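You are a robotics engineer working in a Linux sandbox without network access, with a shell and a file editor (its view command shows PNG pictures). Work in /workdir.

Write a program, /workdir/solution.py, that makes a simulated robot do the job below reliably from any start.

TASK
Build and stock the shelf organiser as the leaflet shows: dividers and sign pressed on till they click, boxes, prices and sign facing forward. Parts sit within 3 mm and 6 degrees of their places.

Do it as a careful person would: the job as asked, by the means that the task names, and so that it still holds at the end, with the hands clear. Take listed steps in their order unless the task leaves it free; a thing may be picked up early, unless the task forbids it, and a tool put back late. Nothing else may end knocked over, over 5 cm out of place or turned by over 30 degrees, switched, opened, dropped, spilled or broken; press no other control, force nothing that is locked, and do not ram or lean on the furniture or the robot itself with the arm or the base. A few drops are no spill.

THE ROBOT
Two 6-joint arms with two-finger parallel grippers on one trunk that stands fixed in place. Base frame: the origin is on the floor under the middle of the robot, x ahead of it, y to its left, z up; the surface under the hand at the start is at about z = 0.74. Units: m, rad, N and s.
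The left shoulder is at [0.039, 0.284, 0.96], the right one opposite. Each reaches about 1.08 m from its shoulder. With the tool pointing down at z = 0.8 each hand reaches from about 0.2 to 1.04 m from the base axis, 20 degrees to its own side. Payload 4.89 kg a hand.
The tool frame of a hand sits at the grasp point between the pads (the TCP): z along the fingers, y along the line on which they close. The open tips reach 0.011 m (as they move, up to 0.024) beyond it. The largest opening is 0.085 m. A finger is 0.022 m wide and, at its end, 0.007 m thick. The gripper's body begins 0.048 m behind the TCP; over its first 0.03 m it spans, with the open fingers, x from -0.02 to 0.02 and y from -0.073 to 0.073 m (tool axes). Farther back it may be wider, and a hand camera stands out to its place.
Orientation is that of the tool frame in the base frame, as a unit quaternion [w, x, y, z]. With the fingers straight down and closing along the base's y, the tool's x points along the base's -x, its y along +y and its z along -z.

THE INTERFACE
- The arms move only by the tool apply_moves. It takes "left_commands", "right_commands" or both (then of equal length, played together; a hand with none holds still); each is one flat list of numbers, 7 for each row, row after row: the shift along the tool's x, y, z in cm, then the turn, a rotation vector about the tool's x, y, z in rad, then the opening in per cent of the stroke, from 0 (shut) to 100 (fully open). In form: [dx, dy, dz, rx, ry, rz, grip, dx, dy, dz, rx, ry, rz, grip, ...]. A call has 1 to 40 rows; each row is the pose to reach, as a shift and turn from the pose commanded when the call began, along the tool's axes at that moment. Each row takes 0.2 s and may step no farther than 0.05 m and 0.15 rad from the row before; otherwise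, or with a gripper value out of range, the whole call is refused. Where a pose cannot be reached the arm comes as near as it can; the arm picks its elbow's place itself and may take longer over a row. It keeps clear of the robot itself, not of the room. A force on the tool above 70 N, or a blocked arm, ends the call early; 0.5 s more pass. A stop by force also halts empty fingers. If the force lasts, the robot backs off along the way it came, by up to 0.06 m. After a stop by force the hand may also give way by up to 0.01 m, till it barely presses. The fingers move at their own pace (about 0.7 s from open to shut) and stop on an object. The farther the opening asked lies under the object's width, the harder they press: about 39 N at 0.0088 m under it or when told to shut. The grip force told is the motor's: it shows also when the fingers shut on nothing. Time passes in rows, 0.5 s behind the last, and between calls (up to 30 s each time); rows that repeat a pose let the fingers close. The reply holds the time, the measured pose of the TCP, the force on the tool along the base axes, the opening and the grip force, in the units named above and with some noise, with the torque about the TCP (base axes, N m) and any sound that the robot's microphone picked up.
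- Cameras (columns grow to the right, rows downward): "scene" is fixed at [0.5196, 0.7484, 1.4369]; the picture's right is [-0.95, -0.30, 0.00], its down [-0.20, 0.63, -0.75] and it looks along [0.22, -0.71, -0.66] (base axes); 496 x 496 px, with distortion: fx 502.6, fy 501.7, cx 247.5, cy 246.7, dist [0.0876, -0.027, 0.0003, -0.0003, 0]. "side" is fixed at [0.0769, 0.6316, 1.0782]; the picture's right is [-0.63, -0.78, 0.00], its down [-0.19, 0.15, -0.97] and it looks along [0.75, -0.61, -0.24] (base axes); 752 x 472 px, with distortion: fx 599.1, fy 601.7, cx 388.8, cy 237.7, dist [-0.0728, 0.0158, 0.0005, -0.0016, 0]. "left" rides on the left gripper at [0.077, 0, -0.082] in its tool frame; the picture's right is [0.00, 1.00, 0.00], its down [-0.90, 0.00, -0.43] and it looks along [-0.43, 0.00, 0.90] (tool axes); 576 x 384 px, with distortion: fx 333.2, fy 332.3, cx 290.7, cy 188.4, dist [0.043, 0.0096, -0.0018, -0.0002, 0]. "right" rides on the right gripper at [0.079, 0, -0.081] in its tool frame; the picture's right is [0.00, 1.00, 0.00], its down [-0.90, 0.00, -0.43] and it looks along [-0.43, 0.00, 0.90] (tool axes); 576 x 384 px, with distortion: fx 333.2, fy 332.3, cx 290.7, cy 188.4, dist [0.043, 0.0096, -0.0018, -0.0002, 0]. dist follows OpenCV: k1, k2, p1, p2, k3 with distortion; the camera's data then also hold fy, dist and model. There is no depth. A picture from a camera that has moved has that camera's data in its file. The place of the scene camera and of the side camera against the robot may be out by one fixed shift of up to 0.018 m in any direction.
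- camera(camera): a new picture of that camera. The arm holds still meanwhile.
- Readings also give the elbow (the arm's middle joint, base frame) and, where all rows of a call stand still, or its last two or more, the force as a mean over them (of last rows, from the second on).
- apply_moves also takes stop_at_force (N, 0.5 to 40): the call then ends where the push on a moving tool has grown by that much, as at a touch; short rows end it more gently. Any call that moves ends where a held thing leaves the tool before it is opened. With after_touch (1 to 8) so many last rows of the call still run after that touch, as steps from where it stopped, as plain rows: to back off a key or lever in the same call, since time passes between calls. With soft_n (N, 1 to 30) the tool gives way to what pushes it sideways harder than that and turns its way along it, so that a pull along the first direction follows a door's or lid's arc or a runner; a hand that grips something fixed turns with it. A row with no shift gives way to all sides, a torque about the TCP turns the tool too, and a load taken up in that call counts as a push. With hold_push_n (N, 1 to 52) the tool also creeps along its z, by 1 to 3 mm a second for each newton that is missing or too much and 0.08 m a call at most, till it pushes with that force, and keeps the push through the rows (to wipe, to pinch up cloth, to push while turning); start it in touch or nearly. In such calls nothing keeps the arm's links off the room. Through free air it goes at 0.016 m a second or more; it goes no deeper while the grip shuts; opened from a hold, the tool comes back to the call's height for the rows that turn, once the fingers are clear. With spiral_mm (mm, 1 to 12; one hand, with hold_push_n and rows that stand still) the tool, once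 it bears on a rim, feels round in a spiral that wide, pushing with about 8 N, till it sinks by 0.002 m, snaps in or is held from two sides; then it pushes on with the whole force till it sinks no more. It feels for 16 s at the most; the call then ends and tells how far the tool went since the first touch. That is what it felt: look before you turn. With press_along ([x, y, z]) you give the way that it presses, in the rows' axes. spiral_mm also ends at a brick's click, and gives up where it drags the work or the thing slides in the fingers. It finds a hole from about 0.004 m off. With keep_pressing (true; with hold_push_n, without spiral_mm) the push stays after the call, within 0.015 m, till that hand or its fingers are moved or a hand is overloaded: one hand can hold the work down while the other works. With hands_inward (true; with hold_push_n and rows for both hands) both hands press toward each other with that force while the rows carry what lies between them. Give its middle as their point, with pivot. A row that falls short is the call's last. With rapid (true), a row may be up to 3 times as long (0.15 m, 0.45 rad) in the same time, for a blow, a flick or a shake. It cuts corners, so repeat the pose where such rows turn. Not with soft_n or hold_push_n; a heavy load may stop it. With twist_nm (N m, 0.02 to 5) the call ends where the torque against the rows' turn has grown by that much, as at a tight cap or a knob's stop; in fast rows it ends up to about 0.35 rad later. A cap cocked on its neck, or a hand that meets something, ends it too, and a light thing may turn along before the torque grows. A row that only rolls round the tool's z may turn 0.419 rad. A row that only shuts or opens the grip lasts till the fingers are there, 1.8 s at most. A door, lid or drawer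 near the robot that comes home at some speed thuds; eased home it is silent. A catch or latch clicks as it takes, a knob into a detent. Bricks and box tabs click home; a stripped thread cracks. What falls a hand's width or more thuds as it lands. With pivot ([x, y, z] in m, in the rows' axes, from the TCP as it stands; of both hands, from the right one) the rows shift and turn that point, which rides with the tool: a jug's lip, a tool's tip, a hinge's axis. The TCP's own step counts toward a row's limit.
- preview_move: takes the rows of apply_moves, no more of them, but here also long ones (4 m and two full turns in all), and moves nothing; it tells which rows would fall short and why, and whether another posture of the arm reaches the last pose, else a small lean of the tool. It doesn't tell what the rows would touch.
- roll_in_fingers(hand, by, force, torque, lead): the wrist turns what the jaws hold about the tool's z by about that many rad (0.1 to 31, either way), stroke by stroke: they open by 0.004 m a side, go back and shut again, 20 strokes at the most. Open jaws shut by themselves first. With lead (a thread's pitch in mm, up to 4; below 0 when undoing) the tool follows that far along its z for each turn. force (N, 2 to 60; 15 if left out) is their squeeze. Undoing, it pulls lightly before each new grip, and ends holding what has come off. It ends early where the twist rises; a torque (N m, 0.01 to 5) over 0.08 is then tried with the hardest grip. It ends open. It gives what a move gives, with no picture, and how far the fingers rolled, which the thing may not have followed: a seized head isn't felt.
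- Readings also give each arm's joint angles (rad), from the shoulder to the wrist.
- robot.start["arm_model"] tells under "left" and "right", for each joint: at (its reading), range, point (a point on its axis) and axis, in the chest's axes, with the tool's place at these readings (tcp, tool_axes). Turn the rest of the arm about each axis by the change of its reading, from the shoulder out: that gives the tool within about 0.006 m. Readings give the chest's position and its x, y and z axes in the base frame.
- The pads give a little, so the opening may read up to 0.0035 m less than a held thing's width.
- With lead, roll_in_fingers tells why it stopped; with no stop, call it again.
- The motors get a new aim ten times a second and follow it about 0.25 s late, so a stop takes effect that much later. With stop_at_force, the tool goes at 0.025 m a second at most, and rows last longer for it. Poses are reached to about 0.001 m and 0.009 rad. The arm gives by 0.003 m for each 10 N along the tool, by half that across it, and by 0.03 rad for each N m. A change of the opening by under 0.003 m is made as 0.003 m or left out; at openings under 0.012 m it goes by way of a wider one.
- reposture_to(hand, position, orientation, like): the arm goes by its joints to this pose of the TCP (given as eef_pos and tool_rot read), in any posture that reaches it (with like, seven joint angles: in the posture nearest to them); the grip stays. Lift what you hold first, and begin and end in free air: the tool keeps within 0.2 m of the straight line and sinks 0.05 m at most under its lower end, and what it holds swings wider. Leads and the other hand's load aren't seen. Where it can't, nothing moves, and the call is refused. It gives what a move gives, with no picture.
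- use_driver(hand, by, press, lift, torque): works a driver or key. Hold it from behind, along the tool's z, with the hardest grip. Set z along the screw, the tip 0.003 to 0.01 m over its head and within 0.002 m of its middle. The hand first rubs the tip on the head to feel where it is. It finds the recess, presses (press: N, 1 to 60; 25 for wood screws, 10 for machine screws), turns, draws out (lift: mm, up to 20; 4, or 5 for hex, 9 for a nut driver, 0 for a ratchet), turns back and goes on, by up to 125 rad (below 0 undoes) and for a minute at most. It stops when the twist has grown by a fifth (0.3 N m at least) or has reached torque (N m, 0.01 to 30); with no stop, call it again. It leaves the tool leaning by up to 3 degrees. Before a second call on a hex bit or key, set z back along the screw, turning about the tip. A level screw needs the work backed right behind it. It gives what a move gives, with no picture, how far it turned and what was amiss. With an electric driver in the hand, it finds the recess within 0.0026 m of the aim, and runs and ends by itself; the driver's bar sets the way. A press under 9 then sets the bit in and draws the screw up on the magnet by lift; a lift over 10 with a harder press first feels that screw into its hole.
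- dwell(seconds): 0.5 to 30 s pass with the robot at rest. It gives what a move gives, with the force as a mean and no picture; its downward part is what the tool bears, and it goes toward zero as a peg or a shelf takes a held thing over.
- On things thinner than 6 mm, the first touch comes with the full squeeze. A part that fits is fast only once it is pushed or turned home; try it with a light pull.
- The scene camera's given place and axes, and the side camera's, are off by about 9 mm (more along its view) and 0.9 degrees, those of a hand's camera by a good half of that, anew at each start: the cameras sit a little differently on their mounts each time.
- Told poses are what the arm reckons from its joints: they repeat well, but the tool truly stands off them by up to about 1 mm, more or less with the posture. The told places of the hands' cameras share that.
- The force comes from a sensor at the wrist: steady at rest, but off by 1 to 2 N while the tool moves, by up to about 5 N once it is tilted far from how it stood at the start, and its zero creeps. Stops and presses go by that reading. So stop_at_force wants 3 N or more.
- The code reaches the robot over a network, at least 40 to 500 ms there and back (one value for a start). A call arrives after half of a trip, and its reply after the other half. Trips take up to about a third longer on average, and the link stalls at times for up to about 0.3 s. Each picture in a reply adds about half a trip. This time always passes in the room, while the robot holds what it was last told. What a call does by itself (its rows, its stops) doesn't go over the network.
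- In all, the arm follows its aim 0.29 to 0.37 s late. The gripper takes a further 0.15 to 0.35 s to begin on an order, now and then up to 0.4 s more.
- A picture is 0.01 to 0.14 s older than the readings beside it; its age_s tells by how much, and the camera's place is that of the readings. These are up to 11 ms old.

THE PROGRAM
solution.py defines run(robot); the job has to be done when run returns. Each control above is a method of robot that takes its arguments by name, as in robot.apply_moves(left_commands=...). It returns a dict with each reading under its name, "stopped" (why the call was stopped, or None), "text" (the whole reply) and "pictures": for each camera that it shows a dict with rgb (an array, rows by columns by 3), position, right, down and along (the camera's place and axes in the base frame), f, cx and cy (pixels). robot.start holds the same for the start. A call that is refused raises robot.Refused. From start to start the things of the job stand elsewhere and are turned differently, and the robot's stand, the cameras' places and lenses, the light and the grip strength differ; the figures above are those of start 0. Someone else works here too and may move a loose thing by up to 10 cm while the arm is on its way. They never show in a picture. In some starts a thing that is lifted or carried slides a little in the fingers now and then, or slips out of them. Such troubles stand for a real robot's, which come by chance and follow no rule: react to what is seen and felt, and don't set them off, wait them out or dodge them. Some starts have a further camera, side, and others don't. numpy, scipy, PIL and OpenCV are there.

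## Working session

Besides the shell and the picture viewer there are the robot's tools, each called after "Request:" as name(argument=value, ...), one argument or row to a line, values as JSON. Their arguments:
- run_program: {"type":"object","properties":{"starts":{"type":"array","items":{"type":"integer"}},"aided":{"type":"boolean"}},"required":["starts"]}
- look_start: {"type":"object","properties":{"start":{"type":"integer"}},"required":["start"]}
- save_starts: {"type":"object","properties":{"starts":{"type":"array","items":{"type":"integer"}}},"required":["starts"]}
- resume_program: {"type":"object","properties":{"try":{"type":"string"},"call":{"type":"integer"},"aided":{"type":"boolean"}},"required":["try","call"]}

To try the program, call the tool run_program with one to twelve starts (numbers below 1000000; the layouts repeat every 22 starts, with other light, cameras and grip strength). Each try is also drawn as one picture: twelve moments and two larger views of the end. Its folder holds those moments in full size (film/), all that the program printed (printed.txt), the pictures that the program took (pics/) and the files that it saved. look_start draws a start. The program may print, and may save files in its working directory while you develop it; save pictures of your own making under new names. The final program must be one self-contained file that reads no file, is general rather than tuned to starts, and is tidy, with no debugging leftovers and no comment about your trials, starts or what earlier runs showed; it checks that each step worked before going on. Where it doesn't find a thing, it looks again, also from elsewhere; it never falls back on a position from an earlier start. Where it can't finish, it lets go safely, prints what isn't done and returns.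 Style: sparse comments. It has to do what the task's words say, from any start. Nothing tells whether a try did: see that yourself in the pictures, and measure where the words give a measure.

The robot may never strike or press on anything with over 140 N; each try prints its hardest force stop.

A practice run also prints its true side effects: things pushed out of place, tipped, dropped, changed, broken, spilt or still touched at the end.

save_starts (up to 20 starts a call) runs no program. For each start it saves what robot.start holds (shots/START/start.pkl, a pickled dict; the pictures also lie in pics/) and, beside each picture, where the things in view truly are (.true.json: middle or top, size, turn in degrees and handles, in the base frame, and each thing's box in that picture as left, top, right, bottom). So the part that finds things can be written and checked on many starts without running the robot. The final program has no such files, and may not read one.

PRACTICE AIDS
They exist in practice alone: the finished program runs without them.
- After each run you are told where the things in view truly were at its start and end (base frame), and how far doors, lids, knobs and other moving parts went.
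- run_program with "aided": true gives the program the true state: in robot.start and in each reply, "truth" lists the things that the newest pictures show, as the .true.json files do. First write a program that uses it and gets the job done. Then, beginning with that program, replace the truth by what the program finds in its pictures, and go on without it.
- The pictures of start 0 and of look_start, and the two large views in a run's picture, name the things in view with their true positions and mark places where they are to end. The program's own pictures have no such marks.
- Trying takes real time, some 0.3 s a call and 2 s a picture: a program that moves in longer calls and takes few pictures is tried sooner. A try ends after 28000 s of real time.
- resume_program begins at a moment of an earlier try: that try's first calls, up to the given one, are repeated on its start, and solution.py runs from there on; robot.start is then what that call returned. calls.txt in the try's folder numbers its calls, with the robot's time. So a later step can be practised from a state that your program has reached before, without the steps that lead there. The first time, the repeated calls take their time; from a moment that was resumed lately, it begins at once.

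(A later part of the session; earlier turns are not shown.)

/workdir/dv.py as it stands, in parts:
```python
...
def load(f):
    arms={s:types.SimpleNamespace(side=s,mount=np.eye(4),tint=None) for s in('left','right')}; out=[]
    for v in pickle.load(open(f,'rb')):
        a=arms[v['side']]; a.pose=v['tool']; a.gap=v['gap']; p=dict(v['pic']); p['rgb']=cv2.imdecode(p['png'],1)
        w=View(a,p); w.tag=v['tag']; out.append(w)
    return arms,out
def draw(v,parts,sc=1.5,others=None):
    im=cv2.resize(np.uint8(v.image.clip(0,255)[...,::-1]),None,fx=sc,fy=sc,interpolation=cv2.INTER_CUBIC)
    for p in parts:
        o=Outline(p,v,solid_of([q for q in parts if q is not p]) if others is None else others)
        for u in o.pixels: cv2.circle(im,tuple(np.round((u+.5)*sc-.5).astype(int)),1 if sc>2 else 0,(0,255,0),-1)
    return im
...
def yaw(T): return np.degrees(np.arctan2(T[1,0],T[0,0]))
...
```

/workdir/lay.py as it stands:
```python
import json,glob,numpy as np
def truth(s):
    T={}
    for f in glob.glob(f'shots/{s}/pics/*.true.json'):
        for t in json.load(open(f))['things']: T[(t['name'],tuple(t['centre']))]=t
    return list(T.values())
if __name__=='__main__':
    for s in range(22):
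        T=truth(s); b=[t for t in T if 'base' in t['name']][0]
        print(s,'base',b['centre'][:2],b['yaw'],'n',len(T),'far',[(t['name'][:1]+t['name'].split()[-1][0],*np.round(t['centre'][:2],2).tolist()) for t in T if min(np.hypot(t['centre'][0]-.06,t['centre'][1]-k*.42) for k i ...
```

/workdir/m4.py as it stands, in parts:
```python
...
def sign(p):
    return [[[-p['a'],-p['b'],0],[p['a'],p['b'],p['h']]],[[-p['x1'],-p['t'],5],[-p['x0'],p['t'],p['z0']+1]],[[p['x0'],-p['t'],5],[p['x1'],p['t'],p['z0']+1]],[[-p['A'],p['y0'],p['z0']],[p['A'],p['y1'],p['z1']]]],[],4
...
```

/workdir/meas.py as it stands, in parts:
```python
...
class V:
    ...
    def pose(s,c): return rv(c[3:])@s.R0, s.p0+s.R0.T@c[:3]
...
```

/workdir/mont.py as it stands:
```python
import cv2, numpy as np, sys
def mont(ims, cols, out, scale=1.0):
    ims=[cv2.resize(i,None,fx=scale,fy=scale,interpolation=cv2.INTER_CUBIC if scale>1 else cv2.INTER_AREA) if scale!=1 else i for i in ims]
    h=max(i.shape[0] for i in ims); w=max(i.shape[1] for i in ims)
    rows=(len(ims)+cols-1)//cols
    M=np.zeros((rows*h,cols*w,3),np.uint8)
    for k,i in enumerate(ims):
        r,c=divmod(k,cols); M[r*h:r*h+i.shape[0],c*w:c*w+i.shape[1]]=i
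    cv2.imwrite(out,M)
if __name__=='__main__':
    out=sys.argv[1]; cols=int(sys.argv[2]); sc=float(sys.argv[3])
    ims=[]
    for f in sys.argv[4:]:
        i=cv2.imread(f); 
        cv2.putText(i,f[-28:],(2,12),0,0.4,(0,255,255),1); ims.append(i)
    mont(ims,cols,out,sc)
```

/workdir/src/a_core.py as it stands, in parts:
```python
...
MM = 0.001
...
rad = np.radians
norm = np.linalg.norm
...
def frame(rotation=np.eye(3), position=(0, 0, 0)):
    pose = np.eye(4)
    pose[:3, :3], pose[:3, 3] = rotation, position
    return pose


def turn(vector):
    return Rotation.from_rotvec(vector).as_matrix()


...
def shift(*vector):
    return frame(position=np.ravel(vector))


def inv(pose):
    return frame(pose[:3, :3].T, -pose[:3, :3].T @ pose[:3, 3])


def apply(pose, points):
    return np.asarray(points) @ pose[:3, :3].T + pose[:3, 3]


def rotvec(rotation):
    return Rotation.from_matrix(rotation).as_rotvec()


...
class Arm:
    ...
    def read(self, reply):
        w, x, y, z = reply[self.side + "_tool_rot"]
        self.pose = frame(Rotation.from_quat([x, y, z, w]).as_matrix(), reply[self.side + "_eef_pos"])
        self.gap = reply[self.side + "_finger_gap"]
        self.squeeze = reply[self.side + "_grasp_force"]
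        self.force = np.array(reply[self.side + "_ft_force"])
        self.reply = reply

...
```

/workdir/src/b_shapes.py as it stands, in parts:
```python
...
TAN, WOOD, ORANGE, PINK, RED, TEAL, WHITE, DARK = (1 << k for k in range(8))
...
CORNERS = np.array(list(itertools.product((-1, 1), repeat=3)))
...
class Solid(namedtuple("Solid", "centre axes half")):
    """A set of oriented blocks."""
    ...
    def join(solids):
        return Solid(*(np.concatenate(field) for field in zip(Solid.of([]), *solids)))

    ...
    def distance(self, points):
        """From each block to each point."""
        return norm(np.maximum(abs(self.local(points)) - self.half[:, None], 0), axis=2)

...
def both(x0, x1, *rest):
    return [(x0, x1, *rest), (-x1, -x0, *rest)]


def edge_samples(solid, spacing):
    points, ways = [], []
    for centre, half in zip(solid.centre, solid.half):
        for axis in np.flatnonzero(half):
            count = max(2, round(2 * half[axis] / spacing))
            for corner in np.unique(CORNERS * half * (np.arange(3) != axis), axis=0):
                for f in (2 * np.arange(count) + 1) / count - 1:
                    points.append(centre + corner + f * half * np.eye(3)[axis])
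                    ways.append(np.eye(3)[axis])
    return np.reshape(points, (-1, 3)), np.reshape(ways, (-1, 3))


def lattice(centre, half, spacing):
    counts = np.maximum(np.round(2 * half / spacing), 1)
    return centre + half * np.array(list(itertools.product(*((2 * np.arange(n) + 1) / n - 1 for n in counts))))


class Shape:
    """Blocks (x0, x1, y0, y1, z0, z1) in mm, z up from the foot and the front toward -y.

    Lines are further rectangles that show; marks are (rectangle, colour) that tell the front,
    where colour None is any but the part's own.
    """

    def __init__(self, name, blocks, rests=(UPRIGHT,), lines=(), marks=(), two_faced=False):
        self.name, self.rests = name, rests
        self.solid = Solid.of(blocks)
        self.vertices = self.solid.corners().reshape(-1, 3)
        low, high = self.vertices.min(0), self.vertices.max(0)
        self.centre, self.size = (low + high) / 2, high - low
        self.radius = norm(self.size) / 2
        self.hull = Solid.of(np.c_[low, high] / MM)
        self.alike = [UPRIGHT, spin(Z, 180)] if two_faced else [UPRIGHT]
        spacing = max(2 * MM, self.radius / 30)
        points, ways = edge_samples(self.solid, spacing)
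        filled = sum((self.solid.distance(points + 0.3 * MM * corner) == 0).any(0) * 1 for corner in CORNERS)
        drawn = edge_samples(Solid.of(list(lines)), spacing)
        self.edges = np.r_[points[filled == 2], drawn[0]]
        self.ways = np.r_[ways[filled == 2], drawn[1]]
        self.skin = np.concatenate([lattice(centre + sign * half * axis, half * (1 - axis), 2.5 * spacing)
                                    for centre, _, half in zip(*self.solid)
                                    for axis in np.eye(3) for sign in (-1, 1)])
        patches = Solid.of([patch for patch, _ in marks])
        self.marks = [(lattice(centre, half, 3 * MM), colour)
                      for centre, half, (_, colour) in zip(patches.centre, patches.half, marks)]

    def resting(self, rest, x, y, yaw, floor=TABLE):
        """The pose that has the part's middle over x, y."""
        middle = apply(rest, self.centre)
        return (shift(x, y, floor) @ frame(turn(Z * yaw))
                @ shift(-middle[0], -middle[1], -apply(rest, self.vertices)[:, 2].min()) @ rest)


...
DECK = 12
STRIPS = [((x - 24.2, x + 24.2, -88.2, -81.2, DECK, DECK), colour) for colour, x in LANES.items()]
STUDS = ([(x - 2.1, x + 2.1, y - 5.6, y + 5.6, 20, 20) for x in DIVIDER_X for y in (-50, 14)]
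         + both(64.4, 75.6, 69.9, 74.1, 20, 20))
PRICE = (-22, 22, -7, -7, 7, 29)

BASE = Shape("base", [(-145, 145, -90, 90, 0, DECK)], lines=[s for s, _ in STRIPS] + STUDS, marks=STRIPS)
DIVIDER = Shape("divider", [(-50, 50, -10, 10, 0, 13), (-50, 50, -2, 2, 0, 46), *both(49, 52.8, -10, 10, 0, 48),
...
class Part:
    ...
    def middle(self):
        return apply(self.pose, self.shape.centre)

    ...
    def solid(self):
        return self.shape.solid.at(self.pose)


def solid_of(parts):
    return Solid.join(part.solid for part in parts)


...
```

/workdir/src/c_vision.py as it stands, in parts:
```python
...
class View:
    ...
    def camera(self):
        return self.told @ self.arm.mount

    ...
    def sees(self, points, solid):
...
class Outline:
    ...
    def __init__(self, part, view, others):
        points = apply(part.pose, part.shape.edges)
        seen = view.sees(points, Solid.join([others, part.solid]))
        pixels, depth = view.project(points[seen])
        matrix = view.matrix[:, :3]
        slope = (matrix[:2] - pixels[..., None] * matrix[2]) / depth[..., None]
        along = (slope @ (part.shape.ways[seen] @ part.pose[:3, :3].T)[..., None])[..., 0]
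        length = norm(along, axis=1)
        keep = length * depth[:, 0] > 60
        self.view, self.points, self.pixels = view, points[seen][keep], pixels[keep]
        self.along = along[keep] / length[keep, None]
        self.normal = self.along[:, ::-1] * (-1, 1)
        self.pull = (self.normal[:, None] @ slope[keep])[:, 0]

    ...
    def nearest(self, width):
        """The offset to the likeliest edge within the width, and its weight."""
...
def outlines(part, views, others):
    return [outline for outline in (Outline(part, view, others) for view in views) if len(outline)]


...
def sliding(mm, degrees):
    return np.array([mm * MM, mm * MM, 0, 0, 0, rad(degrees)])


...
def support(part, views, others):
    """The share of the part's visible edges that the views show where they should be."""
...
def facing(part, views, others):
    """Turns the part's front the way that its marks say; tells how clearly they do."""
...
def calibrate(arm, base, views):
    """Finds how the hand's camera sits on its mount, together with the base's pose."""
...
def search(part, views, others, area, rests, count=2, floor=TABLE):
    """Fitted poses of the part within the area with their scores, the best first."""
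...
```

```bash
cd /workdir; python3 - <<'E'
s=open('src/b_shapes.py').read()
s=s.replace("[(-145, 145, -90, 90, 0, DECK)]","[(-145, 145, -90, 90, 1.2, DECK - 1.2)]")
s=s.replace("""        middle = apply(rest, self.centre)
        return (shift(x, y, floor) @ frame(turn(Z * yaw))
                @ shift(-middle[0], -middle[1], -apply(rest, self.vertices)[:, 2].min()) @ rest)""","""        middle, lowest = apply(rest, self.centre), min(0, apply(rest, self.vertices)[:, 2].min())
        return shift(x, y, floor) @ frame(turn(Z * yaw)) @ shift(-middle[0], -middle[1], -lowest) @ rest""")
open('src/b_shapes.py','w').write(s)
E
cat > t2.py <<'E'
from dv import *
import dv
rows=[];ims=[]
for s in range(11):
    arms,V=load(f'runs/009_start{s}/views.pkl'); cal,bp=pickle.load(open(f'tmp/cal{s}.pkl','rb'))
    T=[t for t in truth(s) if 'base' in t['name']][0]
    for k,a in arms.items():
        a.mount,a.tint=cal[k]; W=[v for v in V if v.arm is a]; c=Part(BASE,DARK,bp)
        q=calibrate(a,c,W)
        if s<4 or s==9: print(s,round(q,2),((c.middle-T['centre'])*1000).round(1)[:2],(a.mount[:3,3]*1000).round(1),np.degrees(rotvec(a.mount[:3,:3])).round(2))
        for o in outlines(c,W,Solid.of([])):
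            off,w=o.nearest(3); P=apply(inv(c.pose),o.points); out=o.pull@c.pose[:3,:3]
            for p,of,ww,g in zip(P,off,w,out):
                if ww<.5: continue
                eye=apply(inv(c.pose),o.view.camera[:3,3])
                for ax in(0,1):
                    if abs(g[1-ax])<5 and abs(g[ax])>300:
                        near=(eye[ax]-p[ax])*np.sign(p[ax])>0
                        rows.append((ax,round(abs(p[ax])*1000,1),round(p[2]*1000),near,of/g[ax]*np.sign(p[ax])*1000))
        if s==9: ims+=[draw(W[k],[c],2.5)[100:800,200:1200] for k in(5,8)]
R=np.array(rows)
for key in np.unique(R[:,:4],axis=0):
    x=R[(R[:,:4]==key).all(1),4]
    if len(x)>400: print(key,len(x),np.percentile(x,[25,50,75]).round(2))
mont(ims,2,'tmp/a.png',.8)
E
python3 t2.py
```

```text
0 0.9 [ 1.2 -0.9] [-4.3 -3.  -4.9] [-0.    0.65  0.18]
0 0.86 [ 0.8 -0.2] [  5.    8.3 -11.2] [ 0.12 -0.48  0.44]
1 0.86 [-0.7  0.4] [-8.2  8.3 14.8] [-0.1   0.3   0.16]
1 0.86 [1.4 1.3] [-6.5  1.  -3.6] [ 0.39  0.36 -0.34]
2 0.86 [ 1.5 -0.9] [ 2.5 -2.9  7.8] [-0.55  0.61 -0.  ]
2 0.87 [ 0.2 -0.2] [ 1.1 -2.   0.8] [ 0.37  0.39 -0.29]
3 0.84 [ 1.4 -1. ] [ 7.9  1.8 -0.6] [-0.55 -0.12 -0.5 ]
3 0.82 [ 1.1 -0.5] [ 6.1 -1.5 -2.3] [-0.35  0.04 -0.5 ]
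9 0.89 [ 2.8 -0.7] [ 1.1 -0.6 -0.7] [-0.04 -0.02  0.15]
9 0.85 [2.2 0.5] [ 1.1 -1.2  1.2] [ 0.2  -0.09 -0.24]
[ 0.  40.4 20.   0. ] 748 [-2.17 -1.15 -0.26]
[ 0.  40.4 20.   1. ] 600 [-0.21  0.02  0.23]
[ 0.  44.6 20.   0. ] 748 [-0.07  0.13  0.41]
[ 0.  44.6 20.   1. ] 603 [0.22 0.57 1.28]
[  0.  109.2  12.    0. ] 416 [0.14 0.39 0.68]
[  0.  125.4  20.    0. ] 817 [-2.91 -2.1  -0.52]
[  0.  125.4  20.    1. ] 518 [-0.14  0.07  0.34]
[  0.  129.6  20.    0. ] 839 [0.08 0.39 0.7 ]
[  0.  129.6  20.    1. ] 497 [0.41 0.78 1.56]
[  0. 145.   1.   1.] 3601 [-0.77 -0.48 -0.12]
[  0. 145.  11.   0.] 7035 [-0.14  0.04  0.27]
[  0. 145.  11.   1.] 3619 [-0.1   0.76  1.46]
[ 1.   8.4 20.   0. ] 936 [-2.61 -1.57 -0.48]
[ 1.   8.4 20.   1. ] 407 [-0.32  0.    0.29]
[ 1.  19.6 20.   0. ] 929 [-0.3  -0.05  0.19]
[ 1.  19.6 20.   1. ] 407 [0.44 1.64 2.57]
[ 1.  44.4 20.   0. ] 477 [-2.8  -1.95 -0.53]
[ 1.  44.4 20.   1. ] 868 [-0.07  0.18  0.45]
[ 1.  55.6 20.   0. ] 487 [-0.11  0.15  0.49]
[ 1.  55.6 20.   1. ] 856 [0.52 1.2  2.28]
[ 1.  69.9 20.   0. ] 484 [-2.83 -1.86 -0.58]
[ 1.  74.1 20.   0. ] 482 [-0.06  0.23  0.58]
[ 1.  81.2 12.   0. ] 1835 [-0.52 -0.26 -0.04]
[ 1.  81.2 12.   1. ] 2764 [-0.45 -0.22 -0.01]
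[ 1.  88.2 12.   0. ] 1986 [-0.43 -0.05  1.28]
[ 1.  88.2 12.   1. ] 2602 [0.18 0.5  0.79]
[ 1. 90.  1.  1.] 7271 [-0.69 -0.44 -0.14]
[ 1. 90. 11.  0.] 10024 [-0.37 -0.08  0.19]
[ 1. 90. 11.  1.] 7212 [-1.27 -0.1   0.87]
```

```bash
cd /workdir; python3 - <<'E'
s=open('src/b_shapes.py').read()
a=s.index('def edge_samples'); b=s.index('def lattice')
s=s[:a]+'''def edge_samples(solid, spacing):
    """Points on the blocks' edges, each with its edge's direction and the corner that it is on."""
    samples = []
    for centre, _, half in zip(*solid):
        for axis in np.flatnonzero(half):
            way, count = np.eye(3)[axis], max(2, round(2 * half[axis] / spacing))
            for corner in np.unique(np.where(half > 0, CORNERS, 1) * (1 - way), axis=0):
                samples += [(centre + (corner + f * way) * half, way, corner)
                            for f in (2 * np.arange(count) + 1) / count - 1]
    return np.reshape(samples, (-1, 3, 3))


'''+s[b:]
a=s.index('        points, ways = edge_samples'); b=s.index('        self.skin')
s=s[:a]+'''        edges = edge_samples(self.solid, spacing)
        filled = sum((self.solid.distance(edges[:, 0] + 0.3 * MM * corner) == 0).any(0) * 1 for corner in CORNERS)
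        edges = np.r_[edges[filled == 2], edge_samples(Solid.of(list(studs)), spacing)]
        edges[:, 2] *= bevelled
        drawn = edge_samples(Solid.of(list(lines)), spacing) * [[1], [1], [0]]
        self.edges, self.ways, self.rims = np.r_[edges, drawn].transpose(1, 0, 2)
'''+s[b:]
s=s.replace("lines=(), marks=(), two_faced=False):","marks=(), lines=(), studs=(), bevelled=False, two_faced=False):")
s=s.replace("""    Lines are further rectangles that show; marks are (rectangle, colour) that tell the front,
    where colour None is any but the part's own.
""","""    Marks are (rectangle, colour) that tell the front; colour None is any but the part's own.
    Lines and studs are further rectangles that show. Bevelled edges show only as a silhouette.
""")
s=s.replace("""[(-145, 145, -90, 90, 1.2, DECK - 1.2)], lines=[s for s, _ in STRIPS] + STUDS, marks=STRIPS)""","""[(-145, 145, -90, 90, 1.7, DECK - 1.2)], marks=STRIPS, lines=[s for s, _ in STRIPS],
             studs=STUDS, bevelled=True)""")
s=s.replace("x - 2.1, x + 2.1, y - 5.6, y + 5.6","x - 2.3, x + 2.3, y - 5.7, y + 5.7").replace("both(64.4, 75.6, 69.9, 74.1","both(64.3, 75.7, 69.7, 74.3").replace("-88.2, -81.2","-88.4, -81.0")
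open('src/b_shapes.py','w').write(s)
s=open('src/c_vision.py').read()
s=s.replace("""        points = apply(part.pose, part.shape.edges)
        seen = view.sees(points, Solid.join([others, part.solid]))
""","""        shape, points = part.shape, apply(part.pose, part.shape.edges)
        sight = apply(inv(part.pose), view.camera[:3, 3]) - shape.edges
        seen = (sight * shape.rims + shape.ways).prod(1) <= 0
        seen[seen] = view.sees(points[seen], Solid.join([others, part.solid]))
""").replace("(part.shape.ways[seen] @","(shape.ways[seen] @")
open('src/c_vision.py','w').write(s)
E
python3 t2.py
```

```text
0 0.98 [ 1.2 -0.9] [-3.7 -2.9 -5. ] [0.01 0.58 0.18]
0 0.97 [ 0.8 -0.2] [  4.4   8.6 -11.2] [ 0.15 -0.41  0.42]
1 0.97 [-0.7  0.3] [-8.4  8.2 14.8] [-0.12  0.31  0.16]
1 0.98 [1.5 1.1] [-6.   1.  -3.7] [ 0.38  0.32 -0.34]
2 0.99 [ 1.4 -0.9] [ 3.1 -2.9  7.8] [-0.54  0.53 -0.01]
2 0.98 [ 0.  -0.1] [ 0.3 -1.9  1. ] [ 0.39  0.5  -0.29]
3 0.98 [ 1.2 -1. ] [ 8.3  2.  -0.5] [-0.51 -0.17 -0.49]
3 0.96 [ 1.1 -0.4] [ 5.5 -1.4 -2.2] [-0.33  0.11 -0.49]
9 0.95 [ 2.8 -0.8] [ 1.9 -0.3 -0.5] [-0.01 -0.12  0.16]
9 0.95 [2.4 0.5] [ 1.4 -1.5  0.9] [ 0.16 -0.12 -0.22]
[ 0.  40.2 20.   1. ] 601 [0.06 0.29 0.48]
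[ 0.  44.8 20.   0. ] 748 [-0.27 -0.06  0.16]
[  0.  109.2  12.    0. ] 418 [0.13 0.41 0.66]
[  0.  125.2  20.    1. ] 517 [0.2  0.42 0.61]
[  0.  129.8  20.    0. ] 845 [-0.09  0.18  0.51]
[  0. 145.   2.   1.] 3599 [-0.49 -0.21  0.01]
[  0. 145.  11.   0.] 7037 [-0.11  0.05  0.28]
[ 1.   8.3 20.   1. ] 407 [-0.11  0.17  0.43]
[ 1.  19.7 20.   0. ] 930 [-0.31 -0.09  0.15]
[ 1.  44.3 20.   1. ] 867 [-0.    0.2   0.45]
[ 1.  55.7 20.   0. ] 488 [-0.26  0.    0.29]
[ 1.  74.3 20.   0. ] 482 [-0.2  0.1  0.4]
[ 1. 81. 12.  0.] 1835 [-0.33 -0.11  0.1 ]
[ 1. 81. 12.  1.] 2765 [-0.28 -0.08  0.06]
[ 1.  88.4 12.   0. ] 1983 [-0.64 -0.13  1.14]
[ 1.  88.4 12.   1. ] 2603 [-0.02  0.21  0.44]
[ 1. 90.  2.  1.] 7215 [-0.52 -0.31 -0.07]
[ 1. 90. 11.  0.] 10070 [-0.31 -0.05  0.22]
```

```bash
cd /workdir; cat > t3.py <<'E'
from dv import *
ims=[]
for s in eval(sys.argv[1]):
    arms,V=load(f'runs/009_start{s}/views.pkl'); cal,bp=pickle.load(open(f'tmp/cal{s}.pkl','rb')); t0=time.time()
    for k,a in arms.items():
        a.mount,a.tint=cal[k]; base=Part(BASE,DARK,bp); calibrate(a,base,[v for v in V if v.arm is a])
    parts=[base]; area=((.55,-.75),(1.3,.8)); T=truth(s); out=[]
    for shape,colour,n,rests in [(LEAFLET,WHITE,1,1),(BOX,PINK,2,1),(BOX,TEAL,2,1),(BOX,ORANGE,2,1),(SIGN,DARK,1,1),(RACK,WOOD,1,1),(DIVIDER,WHITE,4,2),(CLIP,PINK,1,1),(CLIP,TEAL,1,1),(CLIP,ORANGE,1,1)]:
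        p=Part(shape,colour); r=search(p,V,solid_of(parts),area,shape.rests[:rests],n+1)
        got=[]
        for su,h,pose in r:
            q=p.at(pose)
            dup=any(norm(q.middle-g.middle)<.035 for g in got)
            if len(got)<n and not dup: got.append(q); out.append(f'{shape.name[:3]} {su:.2f}/{h:.2f}')
            elif not dup or shape is DIVIDER and su>.6: out.append(f'({su:.2f}/{h:.2f})')
        parts+=got
    print(s,round(time.time()-t0,1),' '.join(out)); out=[]
    for p in parts[1:]:
        o=solid_of([q for q in parts if q is not p]); fit(p,V,o,sliding(3,3))
        if p.shape.marks:
            f=facing(p,V,o)
            if p.shape is SIGN: out.append(f'sign {f:.0f} {yaw(p.pose):.0f}'); continue
            t=min([t for t in T if p.shape.name in t['name']],key=lambda t:norm(p.middle-t['centre']))
            out.append(f"{norm((p.middle-t['centre'])[:2])*1000:.1f},{(yaw(p.pose)-t['yaw']+180)%360-180:.0f},f{f:.0f}")
    print('   ',' '.join(out), 'leaf',parts[1].pose[:2,3].round(3),round(yaw(parts[1].pose)))
    pickle.dump(({k:(a.mount,a.tint) for k,a in arms.items()},[(p.shape.name,p.colour,p.pose) for p in parts]),open(f'tmp/parts{s}.pkl','wb'))
    ims+=[draw(V[k],parts,1.5) for k in(2,16)]
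mont(ims[:6],2,'tmp/a.png')
E
python3 t3.py 'range(11)'
```

```text
0 29.0 lea 0.43/0.54 (0.31/0.64) box 0.88/0.92 box 0.86/0.95 (0.25/0.50) box 0.83/0.81 box 0.81/0.73 box 0.92/0.63 box 0.95/0.51 sig 0.91/0.59 (0.17/0.77) rac 0.72/0.64 (0.34/0.48) div 0.89/0.73 div 0.88/0.81 div 0.86/0.68 div 0.84/0.84 (0.64/0.77) (0.61/0.75) (0.05/0.68) (0.05/0.74) (0.02/0.88) (0.01/0.87) pri 0.86/0.69 pri 0.89/0.91 pri 0.91/0.58
    0.5,0,f49 0.7,-0,f44 0.3,1,f11 1.0,-1,f38 0.8,-0,f55 0.5,-1,f0 sign 244 -95 0.4,-1,f139 0.6,-0,f399 0.6,0,f10 leaf [ 1.114 -0.086] 90
1 27.9 lea 0.40/0.73 (0.14/0.31) box 0.88/0.90 box 0.82/0.93 (0.42/0.61) box 0.89/0.71 box 0.44/0.68 box 0.81/0.67 box 0.79/0.76 sig 0.83/0.52 (0.24/0.63) rac 0.70/0.67 (0.27/0.39) div 0.83/0.69 (0.83/0.69) div 0.82/0.82 div 0.80/0.87 div 0.78/0.82 (0.64/0.80) (0.06/0.75) (0.05/0.74) (0.02/0.91) (0.02/0.91) (0.01/0.93) (0.01/0.94) pri 0.86/0.85 pri 0.80/0.60 (0.45/0.67) pri 0.76/0.59 (0.48/0.51)
    0.3,0,f28 1.0,0,f46 1.0,0,f49 0.8,0,f26 0.8,1,f2 0.2,1,f16 sign 428 -88 0.8,0,f95 0.3,0,f317 0.6,-179,f19 leaf [1.206 0.222] 51
2 25.9 lea 0.47/0.64 (0.45/0.66) box 0.83/0.90 box 0.82/0.90 (0.24/0.51) box 0.86/0.82 box 0.82/0.75 box 0.89/0.75 box 0.71/0.56 (0.36/0.54) sig 0.88/0.52 (0.25/0.66) rac 0.67/0.64 (0.31/0.47) div 0.88/0.84 div 0.84/0.85 div 0.81/0.75 div 0.81/0.83 (0.60/0.80) (0.04/0.94) (0.02/0.92) (0.02/0.89) (0.02/0.89) pri 0.86/0.90 pri 0.64/0.61 pri 0.90/0.67
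    0.3,-0,f30 0.6,1,f20 0.9,1,f11 0.4,0,f39 0.3,-0,f49 0.4,179,f24 sign 111 -66 0.5,-0,f192 0.5,-1,f90 0.6,-0,f191 leaf [1.091 0.031] 90
3 28.8 lea 0.44/0.64 (0.40/0.53) box 0.87/0.83 box 0.77/0.69 (0.17/0.58) box 0.94/0.82 box 0.86/0.73 (0.30/0.53) box 0.95/0.66 box 0.89/0.55 (0.23/0.43) sig 0.93/0.62 (0.24/0.36) rac 0.73/0.63 (0.33/0.47) div 0.86/0.87 div 0.85/0.80 div 0.84/0.86 div 0.83/0.77 (0.07/0.80) (0.07/0.81) (0.02/0.98) (0.02/0.98) (0.00/0.99) (0.00/0.99) pri 0.85/0.59 pri 0.89/0.56 pri 0.94/0.64
    0.7,-0,f61 1.1,1,f11 0.3,1,f55 0.9,-0,f30 1.2,-0,f44 0.9,0,f77 sign 639 -94 0.5,-0,f161 0.3,0,f171 0.6,-0,f31 leaf [1.111 0.086] 91
4 25.1 lea 0.47/0.63 (0.23/0.76) box 0.75/0.80 box 0.43/0.78 box 0.79/0.58 box 0.46/0.74 box 0.90/0.67 box 0.86/0.42 sig 0.37/0.48 (0.31/0.51) rac 0.61/0.65 (0.34/0.53) div 0.88/0.69 div 0.84/0.79 div 0.83/0.82 div 0.82/0.82 (0.66/0.76) (0.63/0.74) (0.61/0.68) (0.41/0.92) (0.40/0.88) (0.09/0.66) (0.08/0.76) pri 0.86/0.69 pri 0.92/0.58 pri 0.87/0.44
    0.5,-1,f74 4.4,17,f3 0.7,-0,f32 1.3,-102,f7 1.1,-1,f88 1.2,180,f11 sign 452 90 1.0,0,f111 1.0,-0,f171 0.5,0,f21 leaf [1.11  0.101] 90
5 27.8 lea 0.46/0.60 (0.34/0.53) box 0.78/0.87 box 0.78/0.92 box 0.83/0.85 box 0.67/0.55 (0.30/0.59) box 0.90/0.59 box 0.87/0.87 (0.26/0.54) sig 0.89/0.50 (0.13/0.74) rac 0.61/0.68 (0.27/0.54) div 0.84/0.83 div 0.81/0.77 div 0.77/0.70 (0.77/0.71) div 0.77/0.86 (0.61/0.82) (0.01/0.89) (0.01/0.89) pri 0.84/0.82 pri 0.85/0.59 pri 0.86/0.62
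    1.3,0,f51 0.6,-1,f23 1.3,0,f167 0.6,0,f31 0.1,-0,f16 1.4,-0,f96 sign 349 -89 0.7,-0,f185 0.2,-0,f307 0.4,-0,f92 leaf [1.073 0.02 ] 91
6 23.6 lea 0.75/0.69 (0.52/0.65) box 0.90/0.89 box 0.80/0.77 box 0.94/0.78 box 0.86/0.85 (0.44/0.64) box 0.97/0.78 box 0.42/0.65 sig 0.92/0.60 (0.23/0.81) rac 0.72/0.67 (0.30/0.52) div 0.90/0.80 div 0.87/0.75 div 0.81/0.70 (0.72/0.76) (0.66/0.76) (0.66/0.77) div 0.10/0.56 (0.10/0.66) (0.09/0.75) (0.03/0.92) (0.03/0.92) pri 0.91/0.68 pri 0.91/0.51 pri 0.95/0.69
    1.4,0,f102 1.2,-0,f20 1.1,-1,f45 1.4,-0,f131 0.5,0,f27 3.9,-6,f24 sign 305 -89 1.2,-0,f203 0.5,1,f613 0.9,-0,f105 leaf [1.081 0.079] -92
7 27.6 lea 0.14/0.44 (0.00/0.55) box 0.88/0.92 box 0.84/0.79 box 0.91/0.75 box 0.88/0.81 box 0.94/0.81 box 0.92/0.60 sig 0.19/0.56 (0.17/0.62) rac 0.71/0.66 (0.29/0.51) div 0.90/0.84 div 0.87/0.73 div 0.86/0.84 div 0.84/0.79 (0.68/0.74) (0.65/0.85) (0.61/0.64) (0.61/0.65) (0.46/0.93) (0.46/0.93) (0.44/0.94) (0.44/0.94) (0.42/0.88) (0.42/0.89) pri 0.91/0.84 (0.55/0.50) pri 0.92/0.78 (0.46/0.52) pri 0.93/0.47
    0.6,-0,f66 0.6,0,f12 0.9,0,f111 0.7,0,f18 1.0,-0,f56 0.7,-0,f81 sign 405 90 1.3,0,f199 0.3,-1,f92 0.4,-0,f135 leaf [ 0.991 -0.709] 89
8 29.6 lea 0.32/0.73 (0.27/0.76) box 0.86/0.88 box 0.75/0.95 (0.25/0.60) box 0.90/0.76 box 0.85/0.75 (0.27/0.56) box 0.93/0.66 box 0.39/0.59 sig 0.88/0.57 (0.17/0.70) rac 0.68/0.58 (0.30/0.44) div 0.84/0.88 div 0.83/0.80 div 0.83/0.71 div 0.82/0.86 (0.22/0.63) (0.21/0.64) pri 0.88/0.67 (0.54/0.50) pri 0.87/0.77 pri 0.93/0.44 (0.47/0.39)
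    0.5,-0,f72 0.1,-1,f37 0.4,-0,f52 0.7,0,f15 0.8,0,f7 7.0,89,f19 sign 298 -89 0.8,-0,f134 0.6,0,f223 0.5,-0,f61 leaf [ 1.156 -0.146] 83
9 27.1 lea 0.58/0.68 (0.49/0.65) box 0.87/0.96 box 0.81/0.81 box 0.43/0.81 box 0.43/0.45 (0.21/0.56) box 0.92/0.64 box 0.82/0.37 (0.23/0.46) sig 0.89/0.54 (0.22/0.82) rac 0.69/0.70 (0.33/0.53) div 0.86/0.76 div 0.85/0.72 div 0.85/0.77 div 0.84/0.81 (0.62/0.76) (0.09/0.70) (0.08/0.65) (0.02/0.90) (0.02/0.90) pri 0.89/0.80 pri 0.88/0.74 pri 0.89/0.71
    1.7,-0,f150 1.2,-0,f90 2.6,11,f20 1.3,101,f28 1.4,0,f23 1.7,0,f21 sign 432 -79 1.4,0,f72 2.0,0,f95 1.8,0,f88 leaf [ 1.104 -0.056] -94
10 28.4 lea 0.47/0.56 (0.27/0.67) box 0.91/0.91 box 0.82/0.79 (0.40/0.54) box 0.95/0.75 box 0.61/0.90 box 0.89/0.63 box 0.96/0.53 sig 0.23/0.49 (0.23/0.41) rac 0.73/0.70 (0.35/0.56) div 0.92/0.73 div 0.90/0.69 div 0.89/0.80 div 0.87/0.81 (0.69/0.77) (0.66/0.79) (0.63/0.75) (0.61/0.69) (0.04/0.75) (0.03/0.78) (0.02/0.90) (0.02/0.90) (0.01/0.92) (0.01/0.92) pri 0.93/0.93 pri 0.91/0.77 pri 0.86/0.81
    0.5,-0,f30 0.1,0,f44 1.1,0,f17 0.8,79,f125 0.6,-0,f34 0.2,180,f9 sign 0 90 0.6,0,f85 0.0,-0,f329 1.3,0,f118 leaf [1.113 0.063] 92
```

```bash
cd /workdir; cat > t4.py <<'E'
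from dv import *
ims=[]
for s,(x,y,t) in ((6,(1.161,.076,-92)),(9,(1.184,-.062,-94)),(2,(1.16,-.06,-90)),(0,(1.18,-.08,-90))):
    arms,V=load(f'runs/009_start{s}/views.pkl'); cal,P=pickle.load(open(f'tmp/parts{s}.pkl','rb'))
    for k,a in arms.items(): a.mount,a.tint=cal[k]
    p=Part(LEAFLET,WHITE,LEAFLET.resting(LEAFLET.rests[0],x,y,rad(t)))
    N=Solid.of([])
    fit(p,V,N,sliding(40,6));fit(p,V,N,sliding(15,3)); a=support(p,V,N)
    fit(p,V,N,np.r_[[.01]*3,[.05]*3]); print(s,a,support(p,V,N),p.pose[:3,3].round(3),np.degrees(np.arccos(p.pose[2,2])).round(1),yaw(p.pose))
    ims+=[draw(V[k],[p],1) for k in(2,7,18)]
mont(ims,3,'tmp/a.png')
E
python3 t4.py
```

```text
6 0.8473431147374068 0.8606885281340251 [1.08  0.083 0.743] 30.9 -93.57909368456666
9 0.8232763239407334 0.8668786743144948 [ 1.106 -0.056  0.743] 30.4 -94.02207017430112
2 0.7486299946445214 0.8403071488670725 [ 1.084 -0.057  0.744] 30.7 -88.8341311819752
0 0.7392522728567972 0.7862059902807307 [ 1.109 -0.072  0.742] 30.3 -88.61263938631443
```

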